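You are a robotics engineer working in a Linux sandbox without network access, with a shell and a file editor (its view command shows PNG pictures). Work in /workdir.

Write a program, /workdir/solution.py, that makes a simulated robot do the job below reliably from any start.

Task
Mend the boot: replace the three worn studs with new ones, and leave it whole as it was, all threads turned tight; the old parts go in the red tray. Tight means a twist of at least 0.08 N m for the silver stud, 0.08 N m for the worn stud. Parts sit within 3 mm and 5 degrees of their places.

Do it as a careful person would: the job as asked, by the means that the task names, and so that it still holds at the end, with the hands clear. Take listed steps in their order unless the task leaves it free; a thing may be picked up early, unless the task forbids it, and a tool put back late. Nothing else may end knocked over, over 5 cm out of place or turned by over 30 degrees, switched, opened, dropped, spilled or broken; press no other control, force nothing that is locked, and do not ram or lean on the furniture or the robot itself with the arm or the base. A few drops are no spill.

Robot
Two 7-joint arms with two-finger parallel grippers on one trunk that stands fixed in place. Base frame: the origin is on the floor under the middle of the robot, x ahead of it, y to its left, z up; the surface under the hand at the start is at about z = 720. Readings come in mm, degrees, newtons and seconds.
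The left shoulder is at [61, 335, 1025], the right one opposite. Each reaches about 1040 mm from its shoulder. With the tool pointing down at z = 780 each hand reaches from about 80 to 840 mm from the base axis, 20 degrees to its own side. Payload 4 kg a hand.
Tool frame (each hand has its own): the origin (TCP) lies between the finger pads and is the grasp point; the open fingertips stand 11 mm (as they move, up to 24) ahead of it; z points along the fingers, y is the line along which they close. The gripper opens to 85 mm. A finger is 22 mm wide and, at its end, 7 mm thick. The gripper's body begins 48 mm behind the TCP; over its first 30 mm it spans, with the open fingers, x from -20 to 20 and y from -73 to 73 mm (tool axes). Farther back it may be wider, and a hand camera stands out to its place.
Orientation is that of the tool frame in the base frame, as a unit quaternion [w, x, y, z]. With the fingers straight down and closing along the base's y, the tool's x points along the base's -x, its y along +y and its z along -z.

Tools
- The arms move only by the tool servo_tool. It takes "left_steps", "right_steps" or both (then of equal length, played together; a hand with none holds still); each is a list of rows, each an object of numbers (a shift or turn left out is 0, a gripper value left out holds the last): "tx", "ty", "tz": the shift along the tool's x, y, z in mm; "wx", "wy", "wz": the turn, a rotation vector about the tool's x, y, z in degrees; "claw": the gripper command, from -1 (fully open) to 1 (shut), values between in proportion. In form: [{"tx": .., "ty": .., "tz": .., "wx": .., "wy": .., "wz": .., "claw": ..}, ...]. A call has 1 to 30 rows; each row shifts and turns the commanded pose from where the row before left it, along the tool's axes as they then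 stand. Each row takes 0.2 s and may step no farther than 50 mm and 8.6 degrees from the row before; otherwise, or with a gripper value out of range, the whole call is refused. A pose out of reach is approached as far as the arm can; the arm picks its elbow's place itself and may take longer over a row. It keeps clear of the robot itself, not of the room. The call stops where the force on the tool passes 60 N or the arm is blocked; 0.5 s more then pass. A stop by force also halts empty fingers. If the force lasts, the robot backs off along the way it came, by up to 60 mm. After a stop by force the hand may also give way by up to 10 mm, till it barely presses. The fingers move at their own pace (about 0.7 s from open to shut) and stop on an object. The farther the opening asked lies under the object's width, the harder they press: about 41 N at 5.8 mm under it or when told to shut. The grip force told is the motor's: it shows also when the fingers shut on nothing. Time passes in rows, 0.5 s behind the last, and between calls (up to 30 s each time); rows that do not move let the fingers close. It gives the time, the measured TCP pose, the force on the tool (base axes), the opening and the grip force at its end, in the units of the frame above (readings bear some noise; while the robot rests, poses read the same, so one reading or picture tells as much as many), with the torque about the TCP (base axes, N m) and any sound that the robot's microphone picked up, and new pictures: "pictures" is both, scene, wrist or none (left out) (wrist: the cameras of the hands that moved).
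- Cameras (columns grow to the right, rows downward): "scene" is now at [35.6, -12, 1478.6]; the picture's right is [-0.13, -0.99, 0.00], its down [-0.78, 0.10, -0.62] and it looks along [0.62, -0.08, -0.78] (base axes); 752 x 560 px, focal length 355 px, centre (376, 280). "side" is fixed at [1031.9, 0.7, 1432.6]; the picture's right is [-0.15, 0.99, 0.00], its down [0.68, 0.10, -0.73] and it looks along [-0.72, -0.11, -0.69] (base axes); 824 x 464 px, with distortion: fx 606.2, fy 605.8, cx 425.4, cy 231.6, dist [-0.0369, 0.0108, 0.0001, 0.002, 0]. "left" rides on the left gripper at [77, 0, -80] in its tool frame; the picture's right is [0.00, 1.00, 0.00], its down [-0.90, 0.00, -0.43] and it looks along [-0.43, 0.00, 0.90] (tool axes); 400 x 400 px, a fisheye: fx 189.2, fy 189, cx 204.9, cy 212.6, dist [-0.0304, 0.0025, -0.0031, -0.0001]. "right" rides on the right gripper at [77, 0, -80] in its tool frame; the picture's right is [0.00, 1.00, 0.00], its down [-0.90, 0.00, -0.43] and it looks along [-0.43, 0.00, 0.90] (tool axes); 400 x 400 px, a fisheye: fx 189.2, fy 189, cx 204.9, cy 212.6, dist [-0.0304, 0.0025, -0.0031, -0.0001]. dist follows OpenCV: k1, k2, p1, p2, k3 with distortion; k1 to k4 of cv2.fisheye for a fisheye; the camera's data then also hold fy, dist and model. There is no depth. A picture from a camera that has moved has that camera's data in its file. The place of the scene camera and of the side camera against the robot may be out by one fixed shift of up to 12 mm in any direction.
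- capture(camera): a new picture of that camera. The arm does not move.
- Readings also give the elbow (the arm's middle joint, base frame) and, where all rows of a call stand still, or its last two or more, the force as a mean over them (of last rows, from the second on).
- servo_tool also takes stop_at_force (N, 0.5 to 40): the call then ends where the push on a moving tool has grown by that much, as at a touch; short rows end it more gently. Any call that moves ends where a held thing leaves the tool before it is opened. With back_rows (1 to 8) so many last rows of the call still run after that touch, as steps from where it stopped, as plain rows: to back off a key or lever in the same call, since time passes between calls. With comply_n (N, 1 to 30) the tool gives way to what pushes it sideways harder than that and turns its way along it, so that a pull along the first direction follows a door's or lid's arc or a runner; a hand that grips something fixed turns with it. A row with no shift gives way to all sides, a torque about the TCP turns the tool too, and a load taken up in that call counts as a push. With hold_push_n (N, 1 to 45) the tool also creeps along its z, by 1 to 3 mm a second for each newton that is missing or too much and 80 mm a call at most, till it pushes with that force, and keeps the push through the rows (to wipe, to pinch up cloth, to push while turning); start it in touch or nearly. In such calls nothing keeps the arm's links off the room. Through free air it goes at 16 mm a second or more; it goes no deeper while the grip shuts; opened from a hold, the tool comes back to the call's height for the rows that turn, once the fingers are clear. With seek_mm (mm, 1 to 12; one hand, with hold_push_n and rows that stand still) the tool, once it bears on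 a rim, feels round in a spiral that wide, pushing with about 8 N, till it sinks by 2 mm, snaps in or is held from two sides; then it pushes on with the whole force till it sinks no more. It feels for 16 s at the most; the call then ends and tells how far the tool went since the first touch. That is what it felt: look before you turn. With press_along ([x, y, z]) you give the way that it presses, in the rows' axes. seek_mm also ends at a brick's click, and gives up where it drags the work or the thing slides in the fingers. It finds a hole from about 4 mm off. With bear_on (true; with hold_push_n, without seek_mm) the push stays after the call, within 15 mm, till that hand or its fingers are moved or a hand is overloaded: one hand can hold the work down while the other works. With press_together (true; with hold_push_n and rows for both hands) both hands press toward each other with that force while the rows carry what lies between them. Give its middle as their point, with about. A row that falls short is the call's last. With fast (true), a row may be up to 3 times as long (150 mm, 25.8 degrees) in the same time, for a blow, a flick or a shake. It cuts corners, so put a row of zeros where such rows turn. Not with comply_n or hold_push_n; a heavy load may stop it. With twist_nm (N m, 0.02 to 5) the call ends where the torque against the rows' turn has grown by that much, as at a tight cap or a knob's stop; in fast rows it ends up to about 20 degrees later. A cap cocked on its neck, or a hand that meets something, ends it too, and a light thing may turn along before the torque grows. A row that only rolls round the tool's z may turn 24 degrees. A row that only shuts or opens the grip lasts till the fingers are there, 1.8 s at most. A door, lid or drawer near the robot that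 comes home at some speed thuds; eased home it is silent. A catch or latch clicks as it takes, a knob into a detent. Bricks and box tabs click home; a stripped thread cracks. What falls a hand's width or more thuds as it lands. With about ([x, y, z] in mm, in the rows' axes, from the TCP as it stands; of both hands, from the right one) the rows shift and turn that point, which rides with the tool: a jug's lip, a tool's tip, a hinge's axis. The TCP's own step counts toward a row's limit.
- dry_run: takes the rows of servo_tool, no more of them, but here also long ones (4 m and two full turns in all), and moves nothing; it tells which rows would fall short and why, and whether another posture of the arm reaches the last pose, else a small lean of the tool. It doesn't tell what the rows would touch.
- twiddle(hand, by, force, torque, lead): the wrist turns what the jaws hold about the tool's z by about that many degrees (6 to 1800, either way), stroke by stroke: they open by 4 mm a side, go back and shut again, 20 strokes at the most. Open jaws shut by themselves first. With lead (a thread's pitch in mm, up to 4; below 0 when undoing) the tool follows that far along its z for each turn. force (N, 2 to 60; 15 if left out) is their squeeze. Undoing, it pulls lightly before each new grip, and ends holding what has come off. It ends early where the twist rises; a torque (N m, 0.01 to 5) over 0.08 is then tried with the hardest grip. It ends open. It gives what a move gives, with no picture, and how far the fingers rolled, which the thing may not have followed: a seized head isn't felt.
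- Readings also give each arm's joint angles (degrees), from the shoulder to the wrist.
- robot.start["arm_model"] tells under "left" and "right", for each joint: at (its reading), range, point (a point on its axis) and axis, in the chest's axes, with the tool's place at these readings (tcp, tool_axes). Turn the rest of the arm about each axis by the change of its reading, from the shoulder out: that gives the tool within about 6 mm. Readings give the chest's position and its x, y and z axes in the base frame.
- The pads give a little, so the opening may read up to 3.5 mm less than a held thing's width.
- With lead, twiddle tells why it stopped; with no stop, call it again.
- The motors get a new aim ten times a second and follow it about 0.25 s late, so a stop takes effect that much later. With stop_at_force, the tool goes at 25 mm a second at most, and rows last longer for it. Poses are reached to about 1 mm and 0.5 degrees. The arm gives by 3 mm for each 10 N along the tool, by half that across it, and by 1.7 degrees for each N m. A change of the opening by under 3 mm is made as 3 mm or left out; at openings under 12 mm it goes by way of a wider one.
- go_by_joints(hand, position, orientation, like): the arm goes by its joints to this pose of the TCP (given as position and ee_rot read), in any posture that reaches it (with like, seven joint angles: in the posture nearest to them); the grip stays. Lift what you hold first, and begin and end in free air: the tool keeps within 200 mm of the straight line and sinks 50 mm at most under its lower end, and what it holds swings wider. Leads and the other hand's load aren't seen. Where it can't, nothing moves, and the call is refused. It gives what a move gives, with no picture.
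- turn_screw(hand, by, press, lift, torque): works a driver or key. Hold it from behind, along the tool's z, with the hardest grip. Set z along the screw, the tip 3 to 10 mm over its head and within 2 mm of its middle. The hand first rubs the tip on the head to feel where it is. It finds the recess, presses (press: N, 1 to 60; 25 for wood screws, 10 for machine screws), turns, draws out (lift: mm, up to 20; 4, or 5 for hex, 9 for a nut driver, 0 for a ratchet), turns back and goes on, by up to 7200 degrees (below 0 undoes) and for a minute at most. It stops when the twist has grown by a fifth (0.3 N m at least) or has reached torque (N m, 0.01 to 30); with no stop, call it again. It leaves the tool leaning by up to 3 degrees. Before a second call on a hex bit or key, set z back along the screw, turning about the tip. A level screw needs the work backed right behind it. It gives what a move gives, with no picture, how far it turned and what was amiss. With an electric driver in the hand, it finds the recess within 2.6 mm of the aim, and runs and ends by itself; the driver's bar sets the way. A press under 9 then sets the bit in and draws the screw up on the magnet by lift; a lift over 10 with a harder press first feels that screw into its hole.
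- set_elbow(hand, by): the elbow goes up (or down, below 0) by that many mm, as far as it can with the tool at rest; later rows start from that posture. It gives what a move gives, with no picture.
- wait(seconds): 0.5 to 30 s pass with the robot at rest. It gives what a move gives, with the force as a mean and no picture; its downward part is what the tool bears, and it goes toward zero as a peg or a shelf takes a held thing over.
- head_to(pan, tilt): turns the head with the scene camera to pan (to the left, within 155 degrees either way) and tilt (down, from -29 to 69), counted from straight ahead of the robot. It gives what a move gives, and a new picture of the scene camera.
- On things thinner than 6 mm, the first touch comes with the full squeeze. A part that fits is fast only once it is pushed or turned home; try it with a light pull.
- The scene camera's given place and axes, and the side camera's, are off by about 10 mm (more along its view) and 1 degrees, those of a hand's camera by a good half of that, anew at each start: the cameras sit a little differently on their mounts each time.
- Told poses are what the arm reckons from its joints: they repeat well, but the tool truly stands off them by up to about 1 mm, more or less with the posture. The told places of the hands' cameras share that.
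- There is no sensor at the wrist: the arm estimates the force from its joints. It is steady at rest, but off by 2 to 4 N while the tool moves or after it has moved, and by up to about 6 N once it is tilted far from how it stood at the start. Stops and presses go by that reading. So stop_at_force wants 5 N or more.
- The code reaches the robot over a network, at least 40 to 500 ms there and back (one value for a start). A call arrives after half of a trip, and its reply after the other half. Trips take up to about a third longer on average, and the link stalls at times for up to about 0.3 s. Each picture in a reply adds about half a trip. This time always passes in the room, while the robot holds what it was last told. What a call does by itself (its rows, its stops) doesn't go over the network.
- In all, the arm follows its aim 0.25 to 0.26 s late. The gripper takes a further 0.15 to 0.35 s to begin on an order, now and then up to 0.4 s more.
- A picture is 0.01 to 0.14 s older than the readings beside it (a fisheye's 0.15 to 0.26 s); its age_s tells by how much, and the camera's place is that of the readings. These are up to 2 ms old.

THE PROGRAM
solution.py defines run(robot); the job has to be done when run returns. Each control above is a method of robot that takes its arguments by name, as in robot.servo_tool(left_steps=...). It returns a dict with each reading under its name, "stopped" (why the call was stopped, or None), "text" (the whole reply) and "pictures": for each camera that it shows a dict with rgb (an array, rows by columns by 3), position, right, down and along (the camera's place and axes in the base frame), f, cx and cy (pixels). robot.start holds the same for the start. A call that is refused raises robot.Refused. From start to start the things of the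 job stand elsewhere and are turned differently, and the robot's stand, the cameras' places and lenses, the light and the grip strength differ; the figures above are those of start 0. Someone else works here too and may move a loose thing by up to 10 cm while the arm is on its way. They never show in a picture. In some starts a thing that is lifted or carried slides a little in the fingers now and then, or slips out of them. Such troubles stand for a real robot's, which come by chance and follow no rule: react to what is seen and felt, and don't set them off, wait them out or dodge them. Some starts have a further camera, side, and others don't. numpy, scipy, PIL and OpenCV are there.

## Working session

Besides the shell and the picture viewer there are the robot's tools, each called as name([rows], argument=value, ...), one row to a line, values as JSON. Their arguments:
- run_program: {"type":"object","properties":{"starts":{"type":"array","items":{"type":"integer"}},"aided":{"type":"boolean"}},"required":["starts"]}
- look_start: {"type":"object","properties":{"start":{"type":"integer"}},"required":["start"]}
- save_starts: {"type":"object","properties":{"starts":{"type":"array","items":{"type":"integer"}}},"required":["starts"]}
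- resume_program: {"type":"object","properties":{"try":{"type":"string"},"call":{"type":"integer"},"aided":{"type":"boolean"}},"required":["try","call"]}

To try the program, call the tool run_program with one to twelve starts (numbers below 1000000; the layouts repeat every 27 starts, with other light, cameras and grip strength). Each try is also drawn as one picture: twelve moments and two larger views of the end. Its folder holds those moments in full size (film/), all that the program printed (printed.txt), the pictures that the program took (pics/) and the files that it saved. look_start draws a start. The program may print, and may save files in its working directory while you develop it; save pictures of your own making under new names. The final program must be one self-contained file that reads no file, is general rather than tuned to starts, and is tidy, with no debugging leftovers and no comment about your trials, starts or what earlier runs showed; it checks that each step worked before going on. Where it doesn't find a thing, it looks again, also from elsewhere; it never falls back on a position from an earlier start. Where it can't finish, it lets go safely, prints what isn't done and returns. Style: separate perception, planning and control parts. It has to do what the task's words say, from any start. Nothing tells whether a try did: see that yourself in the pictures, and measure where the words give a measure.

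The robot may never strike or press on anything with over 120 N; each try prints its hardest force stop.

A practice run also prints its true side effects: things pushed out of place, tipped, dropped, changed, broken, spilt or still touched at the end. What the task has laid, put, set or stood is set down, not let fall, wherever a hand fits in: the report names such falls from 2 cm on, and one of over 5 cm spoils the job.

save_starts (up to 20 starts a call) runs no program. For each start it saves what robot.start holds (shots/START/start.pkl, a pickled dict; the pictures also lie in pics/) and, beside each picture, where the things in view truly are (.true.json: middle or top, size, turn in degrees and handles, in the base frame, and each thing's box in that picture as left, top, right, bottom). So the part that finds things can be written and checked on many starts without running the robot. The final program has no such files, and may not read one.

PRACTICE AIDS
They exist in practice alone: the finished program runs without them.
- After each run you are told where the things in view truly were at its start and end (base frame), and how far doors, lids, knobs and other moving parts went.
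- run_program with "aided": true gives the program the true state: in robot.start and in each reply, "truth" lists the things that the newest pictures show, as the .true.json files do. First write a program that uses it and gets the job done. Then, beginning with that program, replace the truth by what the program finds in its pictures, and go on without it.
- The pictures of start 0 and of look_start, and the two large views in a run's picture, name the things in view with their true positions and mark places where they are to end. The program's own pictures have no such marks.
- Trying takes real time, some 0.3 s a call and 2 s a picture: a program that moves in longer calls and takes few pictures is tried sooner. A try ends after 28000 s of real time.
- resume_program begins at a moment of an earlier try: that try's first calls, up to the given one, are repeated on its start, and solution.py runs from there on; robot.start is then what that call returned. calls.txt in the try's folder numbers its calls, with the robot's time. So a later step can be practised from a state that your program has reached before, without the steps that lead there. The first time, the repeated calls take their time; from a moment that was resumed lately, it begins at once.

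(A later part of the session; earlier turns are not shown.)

```bash
cd /workdir && cat src/30_room.py src/34_plans.py
```

```text
# ======================================================================================================
# Planning: what stands where, what the arm can reach and the ways there
# ======================================================================================================

@dataclass
class Bench:
    """What is known of the work place. The boot's pose is that of its sole, the block's that of its top."""
    table: float
    boot: Pose
    block: Pose
    tray: Pose = None
    loose: list = field(default_factory=list)       # the studs that lie about
    vacant: list = field(default_factory=list)      # the sockets without a stud

    @classmethod
    def about(cls, boot):
        """The bench as it may be expected round a boot."""
        return cls(boot.p[2] - SOLE_TOP, boot, boot * Pose.flat(*BLOCK_FROM_BOOT, BLOCK_TOP - SOLE_TOP, 0))

    def socket(self, index):
        return self.boot(SOCKETS[index])

    def forget(self, place):
        self.loose = [stud for stud in self.loose if apart(stud.middle, place) > 15]

    @property
    def board(self):
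        return self.block(box(*BOARD))

    def surfaces(self):
        """The level tops that a stud may lie on, as (outline, height), lowest first."""
        tops = [(self.board, self.table + BOARD_TOP)]
        if self.tray:
            tops.append((self.tray(box(0, 0, *TRAY_HALF)), self.tray.p[2] + TRAY_FLOOR))
        return tops + [(self.boot(box(*PLATE)), self.table + PLATE_TOP),
                       (self.block(box(*BLOCK)), self.block.p[2]), (self.boot(SOLE), self.boot.p[2])]

    def solids(self, without=None):
        """All obstacles as upright prisms (outline, height), but for the stud at `without`."""
        prisms = self.surfaces() + [(self.boot(SOLE * (1.03, 1.1)), self.boot.p[2])]
        if self.tray:
            (a, b), half = TRAY_HALF, TRAY_WALL / 2
            walls = [box(s * (a - half), 0, half, b) for s in (-1, 1)] + [box(0, s * (b - half), a, half) for s in (-1, 1)]
            prisms += [(self.tray(wall), self.tray.p[2] + TRAY_RIM) for wall in walls]
        studs = [(place, 10, place[2] + 17) for place in self.boot(SOCKETS)]
        studs += [(stud.middle, 12, stud.middle[2] + 12) for stud in self.loose]
        return prisms + [(place[:2] + ring(radius), top) for place, radius, top in studs
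                         if without is None or apart(place, without) > 12]

    def height_at(self, place):
        return max([self.table] + [top for outline, top in self.surfaces() if inside(outline, place) >= 0])

    def on_block(self, place):
        return inside(self.block(box(*BLOCK)), place) >= 0

    def in_hole(self, stud):
        return stud.tilt < 10 and apart(self.block(HOLES), stud.middle).min() < 0.5

    def in_tray(self, place):
        return self.tray is not None and inside(self.tray(box(0, 0, *TRAY_HALF)), place) > -3

    def likelihood(self, place):
        """How likely a spot in a picture is a loose stud, going by its place alone."""
        if apart(self.boot(np.delete(SOCKETS, self.vacant, axis=0)), place).min() < 15:
            return 0.0
        if self.in_tray(place) or inside(self.boot(box(*PLATE)), place) > -3:
            return 0.3
        return 1 / (1 + (min(inside(self.board, place), 0) / 80) ** 2)

    def height_under_tray(self, middle):
        return self.table + BOARD_TOP * (inside(self.board, middle) > 0)


def inside(outline, place):
    """How far a place lies inside an outline; below 0 outside."""
    return cv2.pointPolygonTest(outline[:, :2].astype(np.float32), (float(place[0]), float(place[1])), True)


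class Room:
    """Distances to the obstacles on the bench."""
    SIZE = 1000

    def __init__(self, bench, without=None):
        self.floor = bench.table
        self.corner = bench.boot.p[:2] - self.SIZE / 2
        self.layers = []
        free = np.ones((self.SIZE, self.SIZE), np.uint8)
        prisms = sorted(bench.solids(without), key=lambda prism: -prism[1])
        for top, group in itertools.groupby(prisms, key=lambda prism: round(prism[1])):
            for outline, _ in group:
                drawn(None, outline[:, :2] - self.corner, 0, free)
            self.layers.append((top, cv2.distanceTransform(free, cv2.DIST_L2, 5)))
        self.top = self.layers[0][0]

    def distance(self, points, above=-np.inf):
        """From points to the nearest obstacle that is higher than `above`."""
        cells = np.clip(points[..., :2] - self.corner + 0.5, 0, self.SIZE - 1).astype(int)
        z = points[..., 2]
        nearest = z - self.floor if self.floor > above else np.full(z.shape, 1000.0)
        for top, aside in self.layers:
            if top > above:
                nearest = np.minimum(nearest, np.hypot(aside[cells[..., 1], cells[..., 0]], np.maximum(z - top, 0)))
        return nearest

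    def in_sight(self, eye, target, size=10.0):
        along = np.arange(3 * size, length(eye - target), 5.0)
        return self.distance(target + along[:, None] * unit(eye - target)).min() > size


@functools.lru_cache
def hand_balls(gap):
    """Balls (x, y, z, radius) in tool axes that mark the skin of the gripper, its camera and the wrist."""
    points = []
    for part in gripper_parts(gap):
        lower, upper = part[:4], part[4:]
        spacing = 6 if lower[0, 2] > 0 else 13
        for share in np.linspace(0, 1, math.ceil((lower[0, 2] - upper[0, 2]) / spacing) + 1):
            corners = lower + share * (upper - lower)
            points += [*corners, *(corners[[0, 1, 2]] + corners[[2, 3, 3]]) / 2]
    points += itertools.product((-54, -40), (-17, 0, 17), (-84, -104, -123))
    balls = [(*point, 0) for point in points] + [(84, 0, -94, 26), (50, 0, -105, 22)]
    balls += [(47, y, -162, 30) for y in (-25, 25)]
    return np.array(balls + [(0, 0, z, 46) for z in np.linspace(-125, -WRIST_TO_TCP, 7)])


class Linkage:
    """The reach of one arm, reckoned with its elbow up."""
    ROLL_LIMIT = 160.0

    def __init__(self, shoulder):
        self.shoulder = np.array(shoulder, float)

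    def outward(self, place):
        return azimuth(np.asarray(place)[:2] - self.shoulder[:2])

    @staticmethod
    def wrist(pose):
        return pose.p - WRIST_TO_TCP * pose.z

    def stretch(self, pose):
        return length(self.wrist(pose) - self.shoulder)

    def strain(self, places):
        """The stretch that it takes to have the fingertips at all of these places with the hand upright."""
        return max(self.stretch(Pose(place + FINGERTIP * UP, pointing(0))) for place in places)

    def elbow(self, pose):
        along = unit(self.wrist(pose) - self.shoulder)
        span = min(self.stretch(pose), UPPER_ARM + FOREARM - 1)
        foot = (span ** 2 + UPPER_ARM ** 2 - FOREARM ** 2) / (2 * span)
        return self.shoulder + foot * along + math.sqrt(max(UPPER_ARM ** 2 - foot ** 2, 0)) * unit(UP - along[2] * along)

    def wrist_angles(self, pose):
        """The wrist's three angles: the forearm's twist, the bend, and the roll (0: camera facing outward)."""
        elbow = self.elbow(pose)
        forearm = unit(self.wrist(pose) - elbow)
        hinge = unit(np.cross(elbow - self.shoulder, forearm))
        twist = azimuth((pose.z @ np.cross(hinge, forearm), pose.z @ hinge))
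        return twist, angle_between(forearm, pose.z), azimuth(forearm @ pose.R)

    def roll(self, pose):
        return self.wrist_angles(pose)[2]

    def joints(self, pose):
        """About the joint angles of a right arm with the tool pointing down at this pose."""
        upper, fore = self.elbow(pose) - self.shoulder, self.wrist(pose) - self.elbow(pose)
        _, bend, roll = self.wrist_angles(pose)
        return np.array([self.outward(pose.p), angle_between(upper, UP), 0, angle_between(upper, fore), 0, bend, roll])

    def reaches(self, pose):
        twist, bend, roll = self.wrist_angles(pose)
        return self.stretch(pose) <= REACH and abs(twist) < 130 and 30 < bend < 110 and abs(roll) <= self.ROLL_LIMIT

    def within_reach(self, pose, about=None):
        """The pose, leaned as far as it takes to keep both the elbow and the wrist from going straight."""
        too_far = self.stretch(pose) > REACH
        axis = level(self.outward(pose.p) + (-90 if too_far else 90))
        for lean in range(0, 50, 2):
            leaned = pose.turned(lean * axis, about)
            twist, bend, _ = self.wrist_angles(leaned)
            if self.stretch(leaned) <= REACH if too_far else bend > 30 and abs(twist) < 130:
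                break
        return leaned

    def clearance(self, room, poses, gap, above=-np.inf):
        """The least distance of the hand and the forearm from the obstacles, over all poses."""
        balls = hand_balls(math.ceil(gap))
        shares = np.linspace(0.15, 0.9, 6)[:, None]
        centres = np.array([np.vstack([pose(balls[:, :3]), self.wrist(pose) * (1 - shares) + self.elbow(pose) * shares])
                            for pose in poses])
        return (room.distance(centres, above) - np.r_[balls[:, 3], np.full(len(shares), 46)]).min()

    def column(self, pose, z):
        """The poses from this one straight up to the height z, kept within reach."""
        rise = max(z - pose.p[2], 0)
        return [self.within_reach(pose.shifted(height * UP)) for height in np.linspace(0, rise, math.ceil(rise / 30) + 1)]

    def glide(self, start, goal):
        """Poses along the straight line to the goal, turning the way round that the wrist allows."""
        (swing, facing), (goal_swing, goal_facing) = swing_and_facing(start.R), swing_and_facing(goal.R)
        roll_change = self.roll(goal) - self.roll(start)
        turn = roll_change + wrap(goal_facing - facing - roll_change)
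        count = max(1, math.ceil(length(goal.p - start.p) / 40), math.ceil(math.hypot(turn, length(goal_swing - swing)) / 8))
        return [self.within_reach(Pose(start.p + share * (goal.p - start.p),
                                       spin(swing + share * (goal_swing - swing)) @ pointing(facing + share * turn)))
                for share in np.linspace(0, 1, count + 1)]

    def route(self, room, start, goal, gap, margin=18.0):
        """A way up, across and down, as low as the obstacles allow: a list of legs."""
        if self.clearance(room, [goal], gap) < 0.5:
            raise Trouble('there is no room for the hand at the next pose')
        margin = min([margin] + [0.9 * self.clearance(room, [end], gap) for end in (start, goal)])
        lowest = max(start.p[2], goal.p[2])
        for z in (None, *np.arange(lowest, max(lowest, room.top) + 160, 20)):
            up, down = ([end] if z is None else self.column(end, z) for end in (start, goal))
            across = self.glide(up[-1], down[-1])
            dense = [Pose((a.p + b.p) / 2, a.R) for a, b in zip(across, across[1:])] + across
            needed = margin if length(up[-1].p - down[-1].p) < 30 else max(margin, 15)
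            if self.clearance(room, dense, gap) >= max(needed, 4):
                return [leg for leg in (up[1:], across[1:], down[-2::-1]) if leg]
        raise Trouble('there is no free way to the next pose')
# ======================================================================================================
# Planning: views, grasps and turns
# ======================================================================================================

def pose_to_view(linkage, spot, inward=False):
    """The tool pose that has its camera at `spot` and looking down, on the hand's far side or else the near one."""
    roll, lean = (135, 10) if inward else (0, 25)
    return linkage.within_reach(tool_with(spot, CAMERA, pointing(linkage.outward(spot) + roll, lean)), spot)


def pose_over_boot(linkage, bench):
    return pose_to_view(linkage, at_height(bench.boot.p - 60 * level(linkage.outward(bench.boot.p)), bench.table + 360))


def survey_poses(linkage, bench, shift):
    """Poses from which the hand's camera sees both sides of the boot, the board and the table before it."""
    board = bench.block([(-320, 275), (-120, 275), (80, 250), (90, 0), (-120, 0), (-320, 0)])
    spots = [(spot - 35 * level(linkage.outward(spot)), False) for spot in board]
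    spots += [(bench.boot.p - 300 * level(azimuth(bench.boot.p) + side), True) for side in (-25, 25)]
    poses = [pose_to_view(linkage, at_height(spot + shift, bench.table + 310), inward) for spot, inward in spots]
    return [pose for pose in poses if 330 < linkage.stretch(pose) <= REACH and abs(linkage.roll(pose)) < linkage.ROLL_LIMIT]


def poses_round(linkage, room, target, gap, rolls, nearest=60, aheads=(25, 60, 0)):
    """Tool poses that show the target from near by, one for each roll of the wrist that leaves room."""
    chosen = []
    for roll in rolls:
        for depth, extra, ahead in itertools.product(range(nearest, 260, 25), (0, -20, 20, -40, 40), aheads):
            R = pointing(linkage.outward(target) + roll + extra)
            pose = linkage.within_reach(tool_with(target, (ahead, 0, depth), R), target)
            if (linkage.reaches(pose) and room.in_sight(pose(CAMERA), target)
                    and linkage.clearance(room, linkage.column(pose, room.top + 50), gap) > 15):
                chosen.append(pose)
                break
    return chosen


def cheapest(linkage, room, options, ground, enough=8.0):
    """Of options (cost, pose, opening, ...) the one that is cheap, in reach and has room from above, or None."""
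    best, least = None, np.inf
    for cost, pose, opening, *more in sorted(options, key=lambda option: option[0]):
        if cost >= least:
            break
        total = cost if linkage.reaches(pose) else np.inf
        for height in (pose.p[2], room.top + 50):
            if total < least:
                spare = min(linkage.clearance(room, linkage.column(pose, height), opening, ground + 1), enough)
                total = cost + 4 * (1 - spare / enough) ** 2 if spare >= 1 else np.inf
        if total < least:
            best, least = (total, pose, opening, *more), total
    return best


def lowest_tip(pose, gap):
    return pose(np.vstack(gripper_parts(gap)[:2]))[:, 2].min()


def plan_touch(linkage, bench, things, roll):
    """The pose with the fingertips on the block, away from the things on it: (pose, opening)."""
    spot = max(bench.block([(0, 0), (-30, 0), (30, 0)]), key=lambda at: min([40] + [apart(at, thing) for thing in things]))
    options = []
    for turn in range(-120, 121, 30):
        pose = Pose(spot + FINGERTIP * UP, pointing(linkage.outward(spot) + turn))
        options.append((abs(turn - roll) / 400, linkage.within_reach(pose, spot), 14))
    best = cheapest(linkage, Room(bench), options, spot[2], 30)
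    if best is None:
        raise Trouble('there is no room on the block')
    return best[1:]


def level_lean(axis):
    """The tool's lean at which an axis that is fixed in it lies level."""
    return wrap(azimuth((axis[0], axis[2])), 180)


def pinches(stud, facings):
    """For each facing of the hand: (facing, the middle between the fingers' touches on the stud, its width)."""
    skin = stud.pose(SHAPES[stud.kind].edges[0])
    for facing in facings:
        along = skin @ level(facing + 90)
        touches = [skin[np.abs(along - end) < 0.5].mean(0) for end in (along.min(), along.max())]
        yield facing, np.mean(touches, axis=0), np.ptp(along)


def pinch_cost(stud, R, width):
    """How poor a grip is with these tool axes: wide, or holding a new stud so that it cannot be laid flat."""
    cost = width / 3
    if stud.kind == 'new' and abs(stud.tilt - 90) > 10:
        cost += max(abs(level_lean(stud.pose.z @ R)) - 30, 0) / 8 if abs(stud.pose.z @ R[:, 1]) < 0.3 else 8
    return cost


def plan_pick(linkage, bench, stud, failed):
    """A grasp from above for a loose stud that is unlike the failed ones, as (cost, pose, opening), or None.

    Where room is short, the stud lies off the middle of the pads, or nearer to one finger, which sweeps it in.
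    """
    room, ground = Room(bench, stud.middle), bench.height_at(stud.middle)
    facings = np.r_[stud.heading + np.arange(0, 360, 15), bench.block.yaw + np.arange(0, 360, 90)]
    spreads = [(14, 0), (9, 0), (5, 0), (8, 8), (8, -8), (8, 16), (8, -16)]
    options = []
    for (facing, target, width), lean, side_lean in itertools.product(
            pinches(stud, facings), (0, *np.outer((5, 10, 20, 30, 40), (-1, 1)).flat), (0, -7, 7)):
        R = pointing(facing, lean, side_lean)
        if linkage.stretch(tool_with(target, (0, 0, FINGERTIP), R)) > REACH + 15:
            continue
        cost = pinch_cost(stud, R, width) + abs(lean) / 15 + abs(side_lean) / 5
        cost += abs(wrap(facing - linkage.outward(target))) / 400
        cost += sum(3 for pose in failed if apart(pose.p, target) < 30 and angle_between(pose.R[:, 0], R[:, 0]) < 25)
        for (spare, aside), along in itertools.product(spreads, (0, -3, 3, -5.5, 5.5, -8, 8)):
            opening = width + spare + 2 * abs(aside)
            dip = PAD_HALF * abs(R[2, 0]) + (opening / 2 + 7.5) * abs(R[2, 1]) + along * R[2, 0] + aside * R[2, 1]
            sink = min((target[2] - dip - ground - 1.5) / -R[2, 2], 10)
            if sink >= 3:
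                options.append((cost + (14 - spare) / 8 + abs(aside) / 8 + (along / 5) ** 2,
                                tool_with(target, (along, aside, FINGERTIP - sink), R), opening))
    return cheapest(linkage, room, options, ground)


RAISE_LEAN, RAISE_OPENING = 62.0, 32.0


def raising_grasp(stud_pose, ground):
    """The leaning grasp on a stud that lies flat: the fingertips take the hexagon and leave the pin free."""
    facing = azimuth(stud_pose.z) + 180
    reach = 2 * PAD_HALF * math.cos(math.radians(RAISE_LEAN)) - 1.4
    low_corner = at_height(stud_pose.p - reach * level(facing), ground + 0.8)
    return tool_with(low_corner, (-PAD_HALF, 0, FINGERTIP), pointing(facing, RAISE_LEAN))


def raising_cost(linkage, room, stud_pose, ground):
    """How awkward the leaning grasp is for the arm; infinite where it cannot be made."""
    pose = raising_grasp(stud_pose, ground)
    twist, bend, _ = linkage.wrist_angles(pose)
    if not linkage.reaches(pose):
        return np.inf
    spare = linkage.clearance(room, [pose, pose.shifted(30 * UP)], RAISE_OPENING, ground + 1)
    if spare < 10:
        return np.inf
    return (max(linkage.stretch(pose) - 660, 0) / 40 + max(abs(twist) - 95, 0) / 20 + max(abs(bend - 75) - 20, 0) / 15
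            + max(60 - spare, 0) / 25)


def can_raise(linkage, bench, stud):
    return (bench.on_block(stud.middle) and abs(stud.tilt - 90) < 10
            and raising_cost(linkage, Room(bench, stud.middle), stud.pose, bench.block.p[2]) < 4)


def plan_laying(linkage, raiser, bench, held):
    """The pose that lays a held new stud on the block, turned so that the arm `raiser` can raise it."""
    room, axis, ground, kind = Room(bench), held.z, bench.block.p[2], 'new'
    lean = np.clip(level_lean(axis), -30, 45) if abs(axis[1]) < 0.7 else 0
    options = []
    for spot, heading in itertools.product((-25, 25), range(0, 360, 10)):
        place = bench.block((spot, 0))
        awkward = [raising_cost(raiser, room, resting(kind, place, heading + slack, 90, ground), ground) for slack in (-12, 12)]
        R = pointing(heading - azimuth(pointing(0, lean) @ axis), lean)
        pose = linkage.within_reach(tool_with(place + 12 * UP, held(SHAPES[kind].middle), R), place + 12 * UP)
        lowest = min(lowest_tip(pose, RAISE_OPENING), (pose * held)(SHAPES[kind].edges[0])[:, 2].min())
        cost = min(max(awkward), 20) + (spot > 0) + abs(linkage.roll(pose)) / 400 + angle_between(pose.z, R[:, 2]) / 4
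        options.append((cost, pose.shifted((ground - lowest) * UP), RAISE_OPENING))
    best = cheapest(linkage, room, options, ground, 20)
    if best is None:
        raise Trouble('there is no room on the block')
    return best[1]


def plan_standing(linkage, bench, held, facing):
    """The pose that has a held stud upright with its pin's end at the mouth of a hole: (pose, hole)."""
    lean = azimuth((-held.z[2], held.z[0]))
    options = []
    for hole, turn in itertools.product(bench.block(HOLES), (0, -30, 30, -60, 60)):
        pose = tool_with(hole, held((0, 0, -PIN_LENGTH)), pointing(facing + turn, lean))
        cost = abs(turn) / 60 + apart(hole, bench.block((-25, 0))) / 40 + apart(hole, linkage.shoulder) / 100
        options.append((cost, pose, RAISE_OPENING, hole))
    best = cheapest(linkage, Room(bench), options, bench.block.p[2], 20)
    if best is None:
        raise Trouble("there is no room at the block's holes")
    return best[1], best[3]


def plan_drop(linkage, bench, held, taken):
    """The pose that sets a held worn stud on the tray's floor, away from the places taken: (pose, opening)."""
    tray, floor, shape, opening = bench.tray, bench.tray.p[2] + TRAY_FLOOR, SHAPES['worn'], 26
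    options = []
    for x, y in itertools.product((-34, -17, 0, 17, 34), (-18, -9, 0, 9, 18)):
        place = tray((x, y))
        nearest = min([50] + [apart(place, other) for other in taken])
        for turn, lean in itertools.product(range(0, 360, 30), (0, 15, 30)) if nearest > 24 else ():
            pose = tool_with(place, held(shape.middle), pointing(tray.yaw + turn, lean))
            lowest = min(lowest_tip(pose, opening), (pose * held)(shape.edges[0])[:, 2].min())
            cost = (50 - nearest) / 10 + lean / 10 - math.hypot(x, y) / 30 + abs(linkage.roll(pose)) / 400
            options.append((cost, pose.shifted((floor - lowest) * UP), opening))
    best = cheapest(linkage, Room(bench), options, floor)
    if best is None:
        raise Trouble('there is no room for the hand in the tray')
    return best[1:]


@dataclass
class Turning:
    """How a hand turns the upright stud whose axis goes through `foot`.

    The hand keeps its lean, faces between `low` and `high`, and has the stud at `offset` along the tool's x.
    """
    foot: np.ndarray
    lean: float
    offset: float
    low: float = 0.0
    high: float = 0.0
    OPENING = 25.0

    def grip(self, facing, height=2.0):
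        """The grasp with the fingertips `height` above the foot."""
        rise = height + (self.offset + PAD_HALF) * math.sin(math.radians(self.lean))
        return tool_with(self.foot + rise * UP, (self.offset, 0, FINGERTIP), pointing(facing, self.lean))

    def arc(self, start, end, height=2.0):
        count = max(1, math.ceil(abs(end - start) / (8 if self.lean else 12) - 1e-6))
        return [self.grip(facing, height) for facing in np.linspace(start, end, count + 1)[1:]]

    def stud_at_mouth(self, kind):
        """In tool axes, the stud that is gripped at the sole while it stands at the mouth of its thread."""
        return Stud.at(kind, self.grip(0).inverse() * Pose.flat(*self.foot + (PIN_LENGTH - 0.5) * UP, 90))

    def first(self, flats, way):
        """The facing at which a stroke starts, lined up with flats that are gripped at the facing `flats`."""
        return self.low + (flats - self.low + 1e-6) % 60 if way > 0 else self.high - (self.high - flats + 1e-6) % 60


def plan_turning(linkage, bench, foot):
    """The most upright way to turn the stud at `foot` in long enough strokes."""
    room, outward = Room(bench, foot), linkage.outward(foot)
    for lean, needed in ((0, 120), (12, 90), (20, 60), (28, 60), (28, 30)):
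        turning = Turning(foot, lean, -4.0 if lean else 0.0)

        def free(turn):
            poses = [turning.grip(outward + side * turn, 10) for side in (-1, 1)]
            return all(map(linkage.reaches, poses)) and linkage.clearance(room, poses, turning.OPENING, foot[2] + 20) > 5

        half = 30 * len(list(itertools.takewhile(free, range(30, 151, 30))))
        if half >= needed:
            return replace(turning, low=outward - half, high=outward + half)
    raise Trouble('the socket is out of reach')


def plan_lifting(linkage, bench, stud, turning, height):
    """The grasp on a stud that stands in the block that suits its turning later on: (pose, opening)."""
    at_hole = replace(turning, foot=stud.pose.p)
    options = [(abs(wrap(facing - turning.high)) / 400, at_hole.grip(facing, height), 30)
               for facing in stud.heading + np.arange(30, 360, 60)]
    best = cheapest(linkage, Room(bench, stud.middle), options, stud.pose.p[2], 15)
    if best is None:
        raise Trouble('there is no room to grip the stud in the block')
    return best[1:]
```

```bash
cd /workdir && cat src/40_arm.py src/44_skills.py
```

```text
# ======================================================================================================
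# Control: moving one arm
# ======================================================================================================

SHUT = 0


class Arm:
    """One arm: its latest readings, the pose it was last told, and its basic moves."""

    def __init__(self, robot, side):
        self.robot, self.side = robot, side
        self.mirror = np.array([1, 1, 1, 1, 1, 1, 1] if side == 'right' else [-1, 1, -1, 1, -1, 1, -1])
        start = robot.start
        shoulder = np.array(start['arm_model'][side]['point'][1]) @ np.array(start['chest axes'])
        self.linkage = Linkage(shoulder + start['chest position'])
        self.parked = self.closed = False
        self.mount = self.white = None      # the camera's error on its mount, and how it shows white
        self.load = None            # the loose stud in the fingers, in tool axes
        self.read(start)
        self.aim = self.pose

    def read(self, reply):
        w, x, y, z = reply[self.side + '_ee_rot']
        self.pose = Pose(reply[self.side + '_position'], Rotation.from_quat([x, y, z, w]).as_matrix())
        self.gap = reply[self.side + '_finger_gap']
        self.force = np.array(reply[self.side + '_ft_force'])
        self.joints = reply[self.side + '_joint angles'] * self.mirror
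        if not self.holding:
            self.load = None

    @property
    def holding(self):
        return self.closed and self.gap > 12

    def rows_to(self, pose):
        """The rows that take the commanded pose to this one."""
        shift, turn = self.aim.step_to(pose)
        rolling = length(turn[:2]) < 0.02 and length(shift[:2]) < 0.02
        if rolling:
            shift[:2] = turn[:2] = 0
        count = max(1, math.ceil(length(shift) / 48), math.ceil(length(turn) / (12.05 if rolling else 8.5)))
        rows = []
        for i in range(count):
            step = shift @ spin(turn * i / count) / count
            rows.append(dict(zip(('tx', 'ty', 'tz', 'wx', 'wy', 'wz'), map(float, [*step, *turn / count]))))
        self.aim = self.aim * Pose(shift, spin(turn))
        return rows

    def play(self, steps, **options):
        """Goes through steps: a pose to go to, a number for an opening, or None to rest for a row.

        Returns why the arm was stopped, or None.
        """
        rows = []
        for step in steps:
            if isinstance(step, Pose):
                rows += self.rows_to(step)
            elif step is None:
                rows.append({})
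            else:
                rows.append({'claw': float(1 - 2 * step / FULLY_OPEN)})
                self.closed = step == SHUT
        self.parked = False
        for first in range(0, len(rows), 30):
            reply = self.robot.servo_tool(**{self.side + '_steps': rows[first:first + 30]}, **options)
            self.read(reply)
            if reply['stopped']:
                self.aim = self.pose
                return reply['stopped']
        return None

    def move(self, steps, **options):
        """Plays steps that end in free air, where the measured pose corrects the commanded one."""
        stopped = self.play(steps, **options)
        shift, turn = self.pose.step_to(self.aim)
        self.aim = self.pose * Pose(shift * min(0.6, 0.7 / (length(shift) + 1e-9)),
                                    spin(turn * min(0.6, 0.3 / (length(turn) + 1e-9))))
        return stopped

    def settle(self, pose, within=0.5):
        for _ in range(3):
            shift, turn = self.pose.step_to(pose)
            if length(shift) < within and length(turn) < 0.6:
                break
            self.move([pose, None])

    def travel(self, room, goal, gap=None):
        """Goes to a pose in free air, round the obstacles; with `gap`, the fingers first take that opening."""
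        legs = self.linkage.route(room, self.aim, goal, gap or self.gap)
        steps = [step for leg in legs for step in (*leg, None)]
        if gap is not None and abs(gap - self.gap) > 2:
            steps.insert(len(legs[0]) if len(legs) > 1 and gap > self.gap else 0, gap)
        carrying = self.load is not None
        stopped = self.move(steps + [None])
        if carrying and not self.holding:
            raise Trouble('the stud slipped out of the fingers')
        shift, turn = self.pose.step_to(goal)
        if length(shift) > 8 or length(turn) > 4:
            raise Trouble(f'the {self.side} hand did not get where it was sent ({stopped})')

    def swing_to(self, goal):
        """Goes by the joints to a pose well above everything, and takes the elbow-up posture there."""
        x, y, z, w = map(float, Rotation.from_matrix(goal.R).as_quat())
        like = self.linkage.joints(goal) * self.mirror
        try:
            self.read(self.robot.go_by_joints(hand=self.side, position=goal.p.tolist(), orientation=[w, x, y, z], like=like.tolist()))
        except self.robot.Refused:
            self.move(self.linkage.glide(self.aim, goal) + [None])
        self.aim = self.pose

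    def rise(self, z):
        self.move(self.linkage.column(self.aim, z)[1:] + [None])

    def back_off(self):
        """Draws the hand up from whatever it was about; it keeps a loose stud and lets go of anything else."""
        self.aim = self.pose
        for _ in range(2):
            if self.closed and self.load is None:
                self.play([self.gap + 8] if self.gap < FULLY_OPEN - 8 else [FULLY_OPEN])
            if not self.play(self.linkage.column(self.aim, self.aim.p[2] + 30)[1:] + [None], stop_at_force=15):
                break
            self.load = None

    def line(self, goal, step):
        """Poses along the straight line from the commanded pose, at most `step` apart."""
        count = max(1, math.ceil(length(goal.p - self.aim.p) / step))
        return [Pose(self.aim.p + (goal.p - self.aim.p) * (i + 1) / count, goal.R) for i in range(count)]

    def feel(self, goal, force=6.0, step=1.0):
        """Goes slowly toward a pose and tells whether it touched something on the way."""
        return self.play(self.line(goal, step), stop_at_force=force) is not None

    def look(self):
        picture = self.robot.capture(camera=self.side)['pictures'][self.side]
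        return View(picture, self.mount, self.pose, self.gap)
# ======================================================================================================
# Control: what the fingers do
# ======================================================================================================

SLIDE = 11.0        # how far a stud may have slid down in the fingers
PULL = 5.0          # how far the arm is told to rise to draw on a stud; it gives, so this makes about 10 N


def descend(arm, pose):
    """Lowers the open hand to a pose that should be free."""
    arm.play(arm.line(pose.shifted(4 * UP), 4), stop_at_force=14)
    if arm.pose.p[2] > pose.p[2] + 7:
        raise Trouble('the fingers met something on the way down')
    arm.move([pose.shifted(3 * UP), None])
    arm.settle(pose.shifted(3 * UP))
    arm.move([pose, None])


def take(arm, least=14.0, most=24.0):
    arm.play([SHUT])
    if not least < arm.gap < most:
        raise Trouble(f'the fingers shut to {arm.gap:.0f} mm, which is not a stud')


def touch_down(arm, pose, early=SLIDE, late=14.0):
    """Lowers the hand till it touches, which should be at about this pose; returns how much higher it was."""
    start = pose.shifted(early * UP)
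    if arm.aim.p[2] > start.p[2] + 3 and arm.play(arm.line(start, 4), stop_at_force=12):
        raise Trouble('the hand touched something too early')
    if not arm.feel(pose.shifted(-late * UP)):
        raise Trouble('the hand found nothing to touch')
    return arm.pose.p[2] - pose.p[2]


def skim_down(arm, pose):
    """Brings the fingertips just over the top that they should nearly touch at this pose; returns how much higher."""
    arm.settle(pose.shifted(22 * UP))
    rise = touch_down(arm, pose, early=4) + 0.8
    if abs(rise) > 3:
        raise Trouble('the fingers met something on the way down')
    arm.move([pose.shifted(rise * UP), None])
    arm.settle(pose.shifted(rise * UP))
    return rise


def let_go(arm, opening):
    arm.move([opening, *arm.linkage.column(arm.aim, arm.aim.p[2] + 35)[1:], None])


def check_held(arm):
    if not arm.holding:
        raise Trouble('the stud slipped out of the fingers')


def stand_in_hole(arm, pose):
    """Feels the pin of a held stud into the hole at whose mouth it is at `pose`, and lets the stud go."""
    ahead = level(swing_and_facing(pose.R)[1])
    aside = np.cross(UP, ahead)

    def probe(offset, above):
        goal = pose.shifted(offset[0] * ahead + offset[1] * aside)
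        arm.move([arm.aim.shifted(max(goal.p[2] + above - arm.aim.p[2], 0) * UP), goal.shifted(above * UP), None])
        arm.settle(goal.shifted(above * UP))
        check_held(arm)
        return touch_down(arm, goal, early=above)

    flat = probe((7, 0), 8)
    for offset in ((0, 0), *ring(1.6, 6)[[0, 3, 1, 4, 2, 5]], *ring(3.0, 10)[[0, 5, 1, 6, 9, 4]]):
        if probe(offset, flat + 4) < flat - 1.0:
            let_go(arm, RAISE_OPENING)
            return
    raise Trouble('the pin did not find the hole')


def regrip(arm, turning, facing, start):
    """Opens at one facing and swings back to another."""
    arm.move([arm.pose, turning.OPENING, turning.grip(facing), *turning.arc(facing, start), None])


def comes_free(arm, turning, facing):
    """Draws on the stud that the fingers hold at the sole; if it comes along, lifts it clear of its socket."""
    grip = turning.grip(facing)
    arm.play([grip.shifted(PULL * UP), None, None])
    if arm.pose.p[2] - grip.p[2] > 0.6 * PULL and not arm.feel(grip.shifted((PULL + 10) * UP), force=9, step=2):
        arm.play([None])
        check_held(arm)
        if arm.pose.p[2] - grip.p[2] > PULL + 6 and arm.force[2] > -6:
            return True
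    check_held(arm)
    arm.play([grip])
    return False


def unscrew(arm, turning, facing):
    """Undoes the stud that the open fingers stand round, and ends holding it just above its socket."""
    turned = 0
    while turned < 2 * THREAD_TURN:
        arm.play([SHUT, turning.grip(facing, 2 + PULL), *turning.arc(facing, turning.high, 2 + PULL)])
        turned += turning.high - facing
        if comes_free(arm, turning, turning.high):
            return
        facing = turning.first(turning.high, 1)
        regrip(arm, turning, turning.high, facing)
    raise Trouble('the worn stud does not come off')


def start_thread(arm, turning, grip_height):
    """Sets the held stud on the socket and turns it till it holds against a pull. Returns the last facing."""
    for slid in (0, 0, 2.5, -2.5):
        way = replace(turning, offset=turning.offset + slid)
        contact = way.grip(way.high, grip_height + PIN_LENGTH)
        arm.settle(contact.shifted(SLIDE * UP))
        check_held(arm)
        height = grip_height + PIN_LENGTH + touch_down(arm, contact)
        arm.play([way.grip(way.high, height - 3), *way.arc(way.high, way.low, height - 4)])
        pressed = arm.pose.p[2]
        arm.play([way.grip(way.low, height + PULL), None, None])
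        check_held(arm)
        if arm.pose.p[2] - pressed < 2.7:
            return way.low
        arm.move([way.grip(way.low, height + 8), *way.arc(way.low, way.high, height + 8)])
    raise Trouble('the thread does not catch')


def seated(arm, turning, facing):
    """Turns on in small steps. A tight stud stays behind and wedges the shut fingers apart.

    Returns whether it did so, and the facing reached.
    """
    start = min(turning.high, (turning.low + turning.high) / 2 + 45)
    start -= (start - facing) % 60 if turning.high - turning.low > 120 else 0
    regrip(arm, turning, facing, start)
    take(arm)
    gaps = [arm.gap]
    for facing in np.arange(start - 5, max(start - 90, turning.low - 15), -5):
        arm.play([turning.grip(facing), None])
        gaps.append(arm.gap)
        if arm.gap > min(gaps) + 0.9:
            return True, facing
        if len(gaps) > 6 and np.ptp(gaps[-6:]) < 0.3:
            break
    return False, facing


def tighten(arm, turning, facing):
    """Turns the started stud in, stroke by stroke, till it is tight. Returns how far it turned."""
    turned = 0
    while turned < 2 * THREAD_TURN:
        start = turning.first(facing, -1)
        regrip(arm, turning, facing, start)
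        take(arm)
        flats, facing = min(arm.gap, FLATS + 0.3), start
        for end in (turning.low + 16, turning.low):
            stopped = arm.play(turning.arc(facing, end) + [None], twist_nm=0.3)
            check_held(arm)
            facing = end if not stopped else end + (swing_and_facing(arm.pose.R)[1] - end + 5) % 360 - 5
            if stopped or arm.gap > flats + 0.6:
                turned += start - facing
                tight, facing = seated(arm, turning, facing)
                if tight:
                    arm.move([turning.OPENING])
                    return turned
                break
        else:
            turned += start - facing
    raise Trouble('the new stud does not get tight')
```

```bash
cd /workdir && cat src/48_rig.py src/50_job.py
```

```text
# ======================================================================================================
# Control: both arms, and taking the hand's camera where something is to be seen
# ======================================================================================================

BOOT_MATCH = 0.5                    # the least score of the sole's match
SURE, SURE_ON_SOLE = 0.8, 1.4       # the least scores of a stud's fit to near pictures


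class Rig:
    """The robot at the bench. It works with one arm at a time and keeps `bench` up to date."""

    def __init__(self, robot):
        self.robot = robot
        self.arms = [Arm(robot, 'right'), Arm(robot, 'left')]
        self.arm, self.bench = self.arms[0], None
        self.views, self.white = [], None       # the pictures of the last survey, and how they show white
        self.attempt = 0                        # a repeated attempt looks from other places

    # ---- the arms

    def park(self, arm):
        if not arm.parked:
            arm.rise((self.bench.table if self.bench else TABLE_ABOUT) + 260)
            place = at_height(arm.linkage.shoulder + (390, math.copysign(185, arm.linkage.shoulder[1]), 0), 1020)
            arm.swing_to(Pose(place, pointing(arm.linkage.outward(place))))
            arm.parked = True

    def nearest_arm(self, *places):
        """The arm in use if it reaches the places upright, else the one that comes nearest to that."""
        if self.arm.mount is not None and self.arm.linkage.strain(places) < REACH - 5:
            return self.arm
        return min(self.arms, key=lambda arm: arm.linkage.strain(places) - 15 * (arm is self.arm))

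    def use(self, arm):
        """Makes this the working arm, with the other out of its way and its camera measured."""
        for other in self.arms:
            if other is not arm:
                self.park(other)
        self.arm = arm
        if arm.mount is None and self.views:
            self.measure_camera([self.look_from(pose_over_boot(arm.linkage, self.bench))])

    def go(self, pose, gap=None, without=None):
        self.arm.travel(Room(self.bench, without), pose, gap)

    def hover(self, pose, height, gap=None, without=None):
        self.go(self.arm.linkage.column(pose, pose.p[2] + height)[-1], gap, without)

    # ---- taking pictures

    def look_from(self, pose, gap=None):
        self.go(pose, gap)
        return self.arm.look()

    def look_round(self, target, rolls, **how):
        """Near pictures of a place from several sides, starting with the side the wrist is turned to."""
        arm = self.arm
        rolls = np.sort(rolls)[::-1 if arm.joints[6] > 0 else 1] + (0, 35, -35)[self.attempt % 3]
        gap = None if arm.holding else 36
        poses = poses_round(arm.linkage, Room(self.bench, target), target, gap or arm.gap, rolls, **how)
        if not poses:
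            raise Trouble('there is no way to look at a place from near by')
        return [self.look_from(pose, gap) for pose in poses]

    def first_looks(self):
        """Pictures that may show the boot: from the head, turned this way and that, then from the hands."""
        yield View(self.robot.start['pictures']['scene'])
        for pan in (0, -35, 35):
            yield View(self.robot.head_to(pan=pan, tilt=50)['pictures']['scene'])
        for arm, aside in itertools.product(self.arms, (450, 150)):
            self.use(arm)
            spot = np.array([550, math.copysign(aside, arm.linkage.shoulder[1]), 1150])
            arm.move(arm.linkage.glide(arm.aim, pose_to_view(arm.linkage, spot)))
            yield arm.look()

    # ---- the bench as a whole

    def find_bench(self):
        """Finds the boot, and with it about where the rest stands."""
        self.views = []
        for arm in self.arms:
            arm.mount = None
            self.park(arm)
        for view in self.first_looks():
            score, boot = search_boot(view, TABLE_ABOUT + SOLE_TOP)
            if score > BOOT_MATCH:
                self.bench = Bench.about(boot)
                self.use(self.nearest_arm(self.bench.block.p))
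                score, boot = search_boot(self.look_from(pose_over_boot(self.arm.linkage, self.bench)), boot.p[2])
                if score > BOOT_MATCH:
                    self.bench = Bench.about(boot)
                    return
                self.park(self.arm)
        raise Trouble('the boot is not to be seen')

    def measure_camera(self, far_views):
        """Finds the error of the working hand's camera from the block's holes; returns all pictures used."""
        arm, bench = self.arm, self.bench
        views = far_views + self.look_round(bench.block.p, (-120, -40, 40, 120), nearest=85)
        bench.block, mount = fit_block(views, bench.block)
        if not self.views:
            rise = self.feel_block(views) - bench.block.p[2]
            bench.table, bench.boot = bench.table + rise, bench.boot.shifted(rise * UP)
            bench.block, mount = fit_block(views, bench.block.shifted(rise * UP))
        arm.mount, arm.white = mount, sole_white(far_views, bench.boot)
        return views

    def feel_block(self, views):
        """The height of the block's top, found by touching a bare part of it with the fingertips."""
        arm = self.arm
        things = [place for strength, place in spot_studs(views, self.bench, 'new') if strength > 0.15]
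        pose, opening = plan_touch(arm.linkage, self.bench, things, arm.joints[6])
        self.go(pose.shifted(30 * UP), opening)
        touch_down(arm, pose, early=14, late=20)
        height = lowest_tip(arm.pose, arm.gap) - 0.2
        arm.rise(arm.pose.p[2] + 35)
        return height

    def survey(self):
        """Looks over the whole board, and notes where the boot, the block and the tray are."""
        arm, bench = self.arm, self.bench
        views = [self.look_from(pose_over_boot(arm.linkage, bench), None if arm.holding else FULLY_OPEN)]
        shift = 45 * level(135 * self.attempt) * (self.attempt > 1)
        views += [self.look_from(pose) for pose in survey_poses(arm.linkage, bench, shift)]
        if arm.mount is None:
            views = self.measure_camera(views)
        score, boot = search_boot(views[0], bench.boot.p[2])
        if score < BOOT_MATCH:
            raise Trouble('the boot is not to be seen')
        bench.boot = boot
        bench.block = fit_block(views, bench.block, arm.mount)[0]
        bench.tray = find_tray(views, bench) or bench.tray
        self.views, self.white = views, arm.white

    # ---- single things

    def examine(self, kind, place):
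        """The loose stud at a place, seen from near by."""
        bench = self.bench
        views = self.look_round(place, (-55, 55) if bench.on_block(place) else (-100, 0, 100))
        if bench.on_block(place):
            bench.block = fit_block(views, bench.block, self.arm.mount)[0]
        stud = fit_loose_stud(views, kind, place, bench)
        bench.forget(place)
        if stud.score < SURE or kind_by_colour(views, stud, self.arm.white) != kind:
            raise Trouble(f'the {kind} stud is not where it was seen')
        bench.loose.append(stud)
        return stud

    def still_there(self, stud):
        """The stud as the hand sees it from where it hovers."""
        now = StudFit([self.arm.look()], stud.kind, stud.middle, self.bench).follow(stud)
        if now.score < 0.55 * stud.score or apart(now.middle, stud.middle) > 3.5:
            raise Trouble('the stud is no longer where it was')
        return now

    def look_in_tray(self):
        """Notes anew where the tray stands, and returns the places of what lies in it."""
        bench = self.bench
        if bench.tray is None:
            raise Trouble('the red tray is not to be seen')
        view, = self.look_round(bench.tray.p + TRAY_RIM * UP, (0,), nearest=85, aheads=(85, 110))
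        tray = find_tray([view], bench)
        taken = tray and tray_contents(view, tray)
        if taken is None:
            raise Trouble('the tray is no longer where it was')
        bench.tray = tray
        bench.loose = [stud for stud in bench.loose if not bench.in_tray(stud.middle)] + [Stud('worn', at) for at in taken]
        return taken

    def check_tray(self):
        if tray_contents(self.arm.look(), self.bench.tray) is None:
            raise Trouble('the tray is no longer where it was')

    def inspect_socket(self, index):
        """Looks at a socket from near by and notes its place. Returns the stud in it, or None if it is empty."""
        bench = self.bench
        place = bench.socket(index)
        views = self.look_round(place + 5 * UP, (-60, 60), nearest=55)
        stud, foot = None, empty_socket(views, place)
        if foot is None:
            stud = fit_seated_stud(views, 'worn', place, bench, 4.5)
            foot = stud.pose.p
            if stud.score < SURE_ON_SOLE or kind_by_colour(views, stud, self.arm.white) != 'worn':
                stud, foot = fit_seated_stud(views, 'new', place, bench, 1.5), place
                if stud.score < 0.4:
                    raise Trouble('it is not clear what is in the socket')
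        bench.boot = bench.boot.shifted(at_height(foot - place, 0))
        return stud
# ======================================================================================================
# The job
# ======================================================================================================

BROWN = 0.12        # the least brownness of a worn stud in the sole
PATIENCE = 9        # the most setbacks in one chore


class Job:
    """The steps of the job, what is left of it, and what to do after a setback."""

    def __init__(self, robot):
        self.rig = Rig(robot)
        self.sockets = {}           # for each socket with a worn stud at first: 'worn', 'open', 'started' or 'done'
        self.strays = 0             # how many worn studs are neither in the boot nor in the tray
        self.standing = None        # where a new stud stands in the block
        self.candidates = []        # the loose new studs that the last survey may show
        self.tried = []             # the places of the studs that were gone for
        self.failed_grasps = []

    @property
    def arm(self):
        return self.rig.arm

    @property
    def bench(self):
        return self.rig.bench

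    # ---- loose studs

    def take_stock(self):
        rig = self.rig
        rig.survey()
        self.bench.vacant = [index for index, state in self.sockets.items() if state == 'open']
        self.candidates = find_studs(rig.views, self.bench, 'new', rig.white)
        self.bench.loose = [stud for stud in self.candidates[:WORN_STUDS + 1] if stud.score > SURE]

    def next_of(self, candidates, kind):
        """Takes the likeliest stud off a list, but for those that were gone for in vain; returns its place."""
        if not candidates:
            raise Trouble(f'no loose {kind} stud is to be seen')
        tries = [sum(apart(stud.middle, place) < 12 for place in self.tried) for stud in candidates]
        self.tried.append(candidates.pop(np.argmin(tries)).middle)
        return self.tried[-1]

    def gripped(self, stud):
        """Notes how a stud sits in the fingers that have just shut on it."""
        held = self.arm.pose.inverse() * stud.pose
        self.arm.load = Stud.at(stud.kind, held.shifted((0, -held(SHAPES[stud.kind].middle)[1], 0)))
        self.bench.forget(stud.middle)

    def pick(self, stud, bound_for):
        """Grips a loose stud, with the arm that has the best grasp and can take it where it is bound."""
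        plans = {arm: plan_pick(arm.linkage, self.bench, stud, self.failed_grasps) for arm in self.rig.arms
                 if arm is self.arm or arm.linkage.strain([bound_for]) < REACH + 50}
        arm = min(plans, key=lambda arm: plans[arm][0] + 2 * (arm is not self.arm) if plans[arm] else np.inf)
        if not plans[arm]:
            raise Trouble('there is no room to grip the stud')
        _, pose, opening = plans[arm]
        self.rig.use(arm)
        self.failed_grasps.append(pose)
        self.rig.hover(pose, 30, opening, stud.middle)
        self.rig.still_there(stud)
        descend(arm, pose)
        take(arm)
        self.failed_grasps.pop()
        self.gripped(stud)

    def lay_on_block(self):
        """Lays the held stud on the block; returns its place there."""
        arm, held, bench = self.arm, self.arm.load, self.bench
        raiser = min(self.rig.arms, key=lambda arm: arm.linkage.strain([bench.block.p]))
        pose = plan_laying(arm.linkage, raiser.linkage, bench, held.pose)
        self.rig.hover(pose, 25)
        touch_down(arm, pose)
        check_held(arm)
        place = arm.pose(held.middle)
        let_go(arm, RAISE_OPENING)
        return place

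    def raise_stud(self, stud):
        """Takes a stud that lies flat on the block and stands it in a hole; returns its place there."""
        rig, arm, ground = self.rig, self.arm, self.bench.block.p[2]
        rig.go(raising_grasp(stud.pose, ground).shifted(25 * UP), RAISE_OPENING, stud.middle)
        stud = rig.still_there(stud)
        rise = skim_down(arm, raising_grasp(stud.pose, ground))
        take(arm)
        self.gripped(Stud.at('new', resting('new', stud.middle, azimuth(-arm.pose.z), 90, ground + rise)))
        arm.rise(arm.pose.p[2] + 30)
        check_held(arm)
        pose, hole = plan_standing(arm.linkage, self.bench, arm.load.pose, azimuth(arm.pose.z))
        rig.go(pose.shifted(20 * UP))
        stand_in_hole(arm, pose)
        return hole + 6 * UP

    def stand_new_stud(self):
        """Brings a new stud to stand in the block."""
        rig, bench = self.rig, self.bench
        place = self.lay_on_block() if self.arm.load else self.next_of(self.candidates, 'new')
        for _ in range(6):
            rig.use(rig.nearest_arm(place, bench.block.p))
            stud = rig.examine('new', place)
            if bench.in_hole(stud):
                self.standing = stud.middle
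                return
            raisers = [arm for arm in rig.arms if can_raise(arm.linkage, bench, stud)]
            if raisers:
                rig.use(min(raisers, key=lambda arm: arm.linkage.strain([place])))
                place = self.raise_stud(stud)
            else:
                self.pick(stud, bench.block.p)
                place = self.lay_on_block()
        raise Trouble('the new stud will not stand in the block')

    def put_in_tray(self):
        rig, arm = self.rig, self.arm
        pose, opening = plan_drop(arm.linkage, self.bench, arm.load.pose, rig.look_in_tray())
        rig.hover(pose, 40)
        rig.check_tray()
        arm.move([pose.shifted(30 * UP), None])
        touch_down(arm, pose)
        check_held(arm)
        rig.check_tray()
        let_go(arm, opening)
        self.strays -= 1

    def count_strays(self):
        taken_out = sum(state != 'worn' for state in self.sockets.values())
        self.strays = max(taken_out - len(self.rig.look_in_tray()), 0)

    def clear_stray(self):
        """Takes a worn stud that is in the hand, or has got away, to the tray."""
        rig, bench = self.rig, self.bench
        if not self.arm.load:
            self.count_strays()
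            if not self.strays:
                return
            studs = find_studs(rig.views, bench, 'worn', rig.white)
            place = self.next_of([stud for stud in studs if not bench.in_tray(stud.middle)], 'worn')
            rig.use(rig.nearest_arm(place, bench.tray.p))
            self.pick(rig.examine('worn', place), bench.tray.p)
        self.put_in_tray()

    # ---- the sockets

    def reach_stud(self, turning, stud, way):
        """Brings the open fingers round the stud in a socket; returns their facing."""
        facing = turning.first(stud.heading + 90, way)
        self.rig.hover(turning.grip(facing), 30, turning.OPENING, turning.foot)
        descend(self.arm, turning.grip(facing))
        return facing

    def remove_worn(self, index, turning, stud):
        unscrew(self.arm, turning, self.reach_stud(turning, stud, 1))
        self.arm.load = turning.stud_at_mouth('worn')
        self.sockets[index] = 'open'
        self.strays += 1
        self.put_in_tray()

    def bring_new(self, index, turning):
        """Takes the stud that stands in the block and starts it in a socket; returns the fingers' facing."""
        rig, arm, grip_height = self.rig, self.arm, 1.5
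        place, self.standing = self.standing, None
        stud = rig.examine('new', place)
        if not self.bench.in_hole(stud):
            raise Trouble('the new stud no longer stands in the block')
        pose, opening = plan_lifting(arm.linkage, self.bench, stud, turning, grip_height)
        rig.go(pose.shifted(30 * UP), opening, stud.middle)
        descend(arm, pose)
        take(arm, most=FLATS + 1)
        self.gripped(stud)
        self.sockets[index] = 'started'
        rig.hover(turning.grip(turning.high), 40)
        rig.go(turning.grip(turning.high, grip_height + PIN_LENGTH + SLIDE + 4), without=turning.foot)
        return start_thread(arm, turning, grip_height)

    def resume_new(self, turning, stud):
        """Sees to it that the new stud left in a socket sits in the thread; returns the fingers' facing."""
        arm = self.arm
        facing = self.reach_stud(turning, stud, -1)
        take(arm)
        if not comes_free(arm, turning, facing):
            return facing
        arm.load = turning.stud_at_mouth('new')
        self.rig.go(turning.grip(turning.high, SLIDE + 6), without=turning.foot)
        return start_thread(arm, turning, 2.5 - PIN_LENGTH)

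    def advance(self, index):
        """Takes the work on a socket one step on, going by what is seen there."""
        rig, bench, state = self.rig, self.bench, self.sockets[index]
        if self.arm.load or self.standing is None and state != 'started':
            self.stand_new_stud()
        places = [bench.socket(index) + 10 * UP, bench.block.p]
        if state == 'worn' and bench.tray:
            places.append(bench.tray.p)
        rig.use(rig.nearest_arm(*places))
        stud = rig.inspect_socket(index)
        turning = plan_turning(self.arm.linkage, bench, bench.socket(index))
        if stud and stud.kind == 'worn':
            self.remove_worn(index, turning, stud)
        elif stud and state == 'worn':
            raise Trouble('it is not clear what is in the socket')
        elif not stud and (state == 'worn' or self.standing is None):
            self.strays += state == 'worn'
            self.sockets[index] = 'open'
            raise Trouble('a stud has left its socket')
        else:
            facing = self.resume_new(turning, stud) if stud else self.bring_new(index, turning)
            self.arm.load = None
            tighten(self.arm, turning, facing)
            self.arm.rise(self.arm.pose.p[2] + 35)
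            self.sockets[index] = 'done'

    # ---- the whole

    def begin(self):
        """Finds the things, and the sockets with worn studs, the nearest first."""
        self.rig.find_bench()
        self.take_stock()
        worn = np.argsort(brownness(self.rig.views, self.bench.boot, self.rig.white))[-WORN_STUDS:].tolist()
        self.sockets = dict.fromkeys(sorted(worn, key=lambda index: self.arm.linkage.strain([self.bench.socket(index)])), 'worn')

    def review(self):
        """Looks the finished work over, and notes what is amiss."""
        self.take_stock()
        for index in np.flatnonzero(brownness(self.rig.views, self.bench.boot, self.rig.white) > BROWN).tolist():
            self.sockets[index] = 'worn'
        self.count_strays()

    def chores(self):
        """What is left to do: 'begin', 'stray', or sockets by their index. What is in the hand comes first."""
        if not self.sockets:
            return ['begin']
        sockets = [index for index, state in self.sockets.items() if state != 'done']
        if self.arm.load:
            return ['stray'] if self.arm.load.kind == 'worn' else sockets
        return ['stray'] * bool(self.strays) + sockets

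    def recover(self, chore):
        """Gets the hand clear after a setback and looks again; with a stud in it, only every other time."""
        self.arm.back_off()
        if not self.arm.load:
            self.rig.park(self.arm)
        if chore not in ('begin', 'review') and not (self.arm.load and self.rig.attempt % 2):
            self.take_stock()

    def work(self):
        """Does chore after chore, and turns to another one where setbacks pile up."""
        steps = {'begin': self.begin, 'review': self.review, 'stray': self.clear_stray}
        setbacks, upset, reviewed = Counter(), False, False
        while self.chores() or not reviewed:
            chore = min(self.chores() or ['review'], key=lambda chore: setbacks[chore] // 3)
            if setbacks[chore] >= PATIENCE:
                break
            self.rig.attempt = setbacks[chore]
            try:
                if upset:
                    upset = False
                    self.recover(chore)
                    continue
                steps.get(chore, functools.partial(self.advance, chore))()
                reviewed = chore == 'review'
            except Exception as trouble:
                print(f'Setback: {trouble}.')
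                setbacks[chore] += 1
                upset = True

    def end(self):
        """Sets down what the hand still holds, takes both arms out of the way and tells what is not done."""
        try:
            if not self.arm.parked:
                self.arm.back_off()
            if self.arm.load:
                self.lay_on_block()
        except Exception as trouble:
            print(f'The last stud could not be set down: {trouble}.')
        for arm in self.rig.arms:
            self.rig.park(arm)
        if not self.sockets:
            print('Not done: the things were not found, so no stud is changed.')
        for index, state in self.sockets.items():
            if state != 'done':
                print(f'Not done: socket {index + 1} has no tight new stud.')
        if self.strays:
            print(f'Not done: worn studs missing from the tray: {self.strays}.')


def run(robot):
    job = Job(robot)
    job.work()
    job.end()
```

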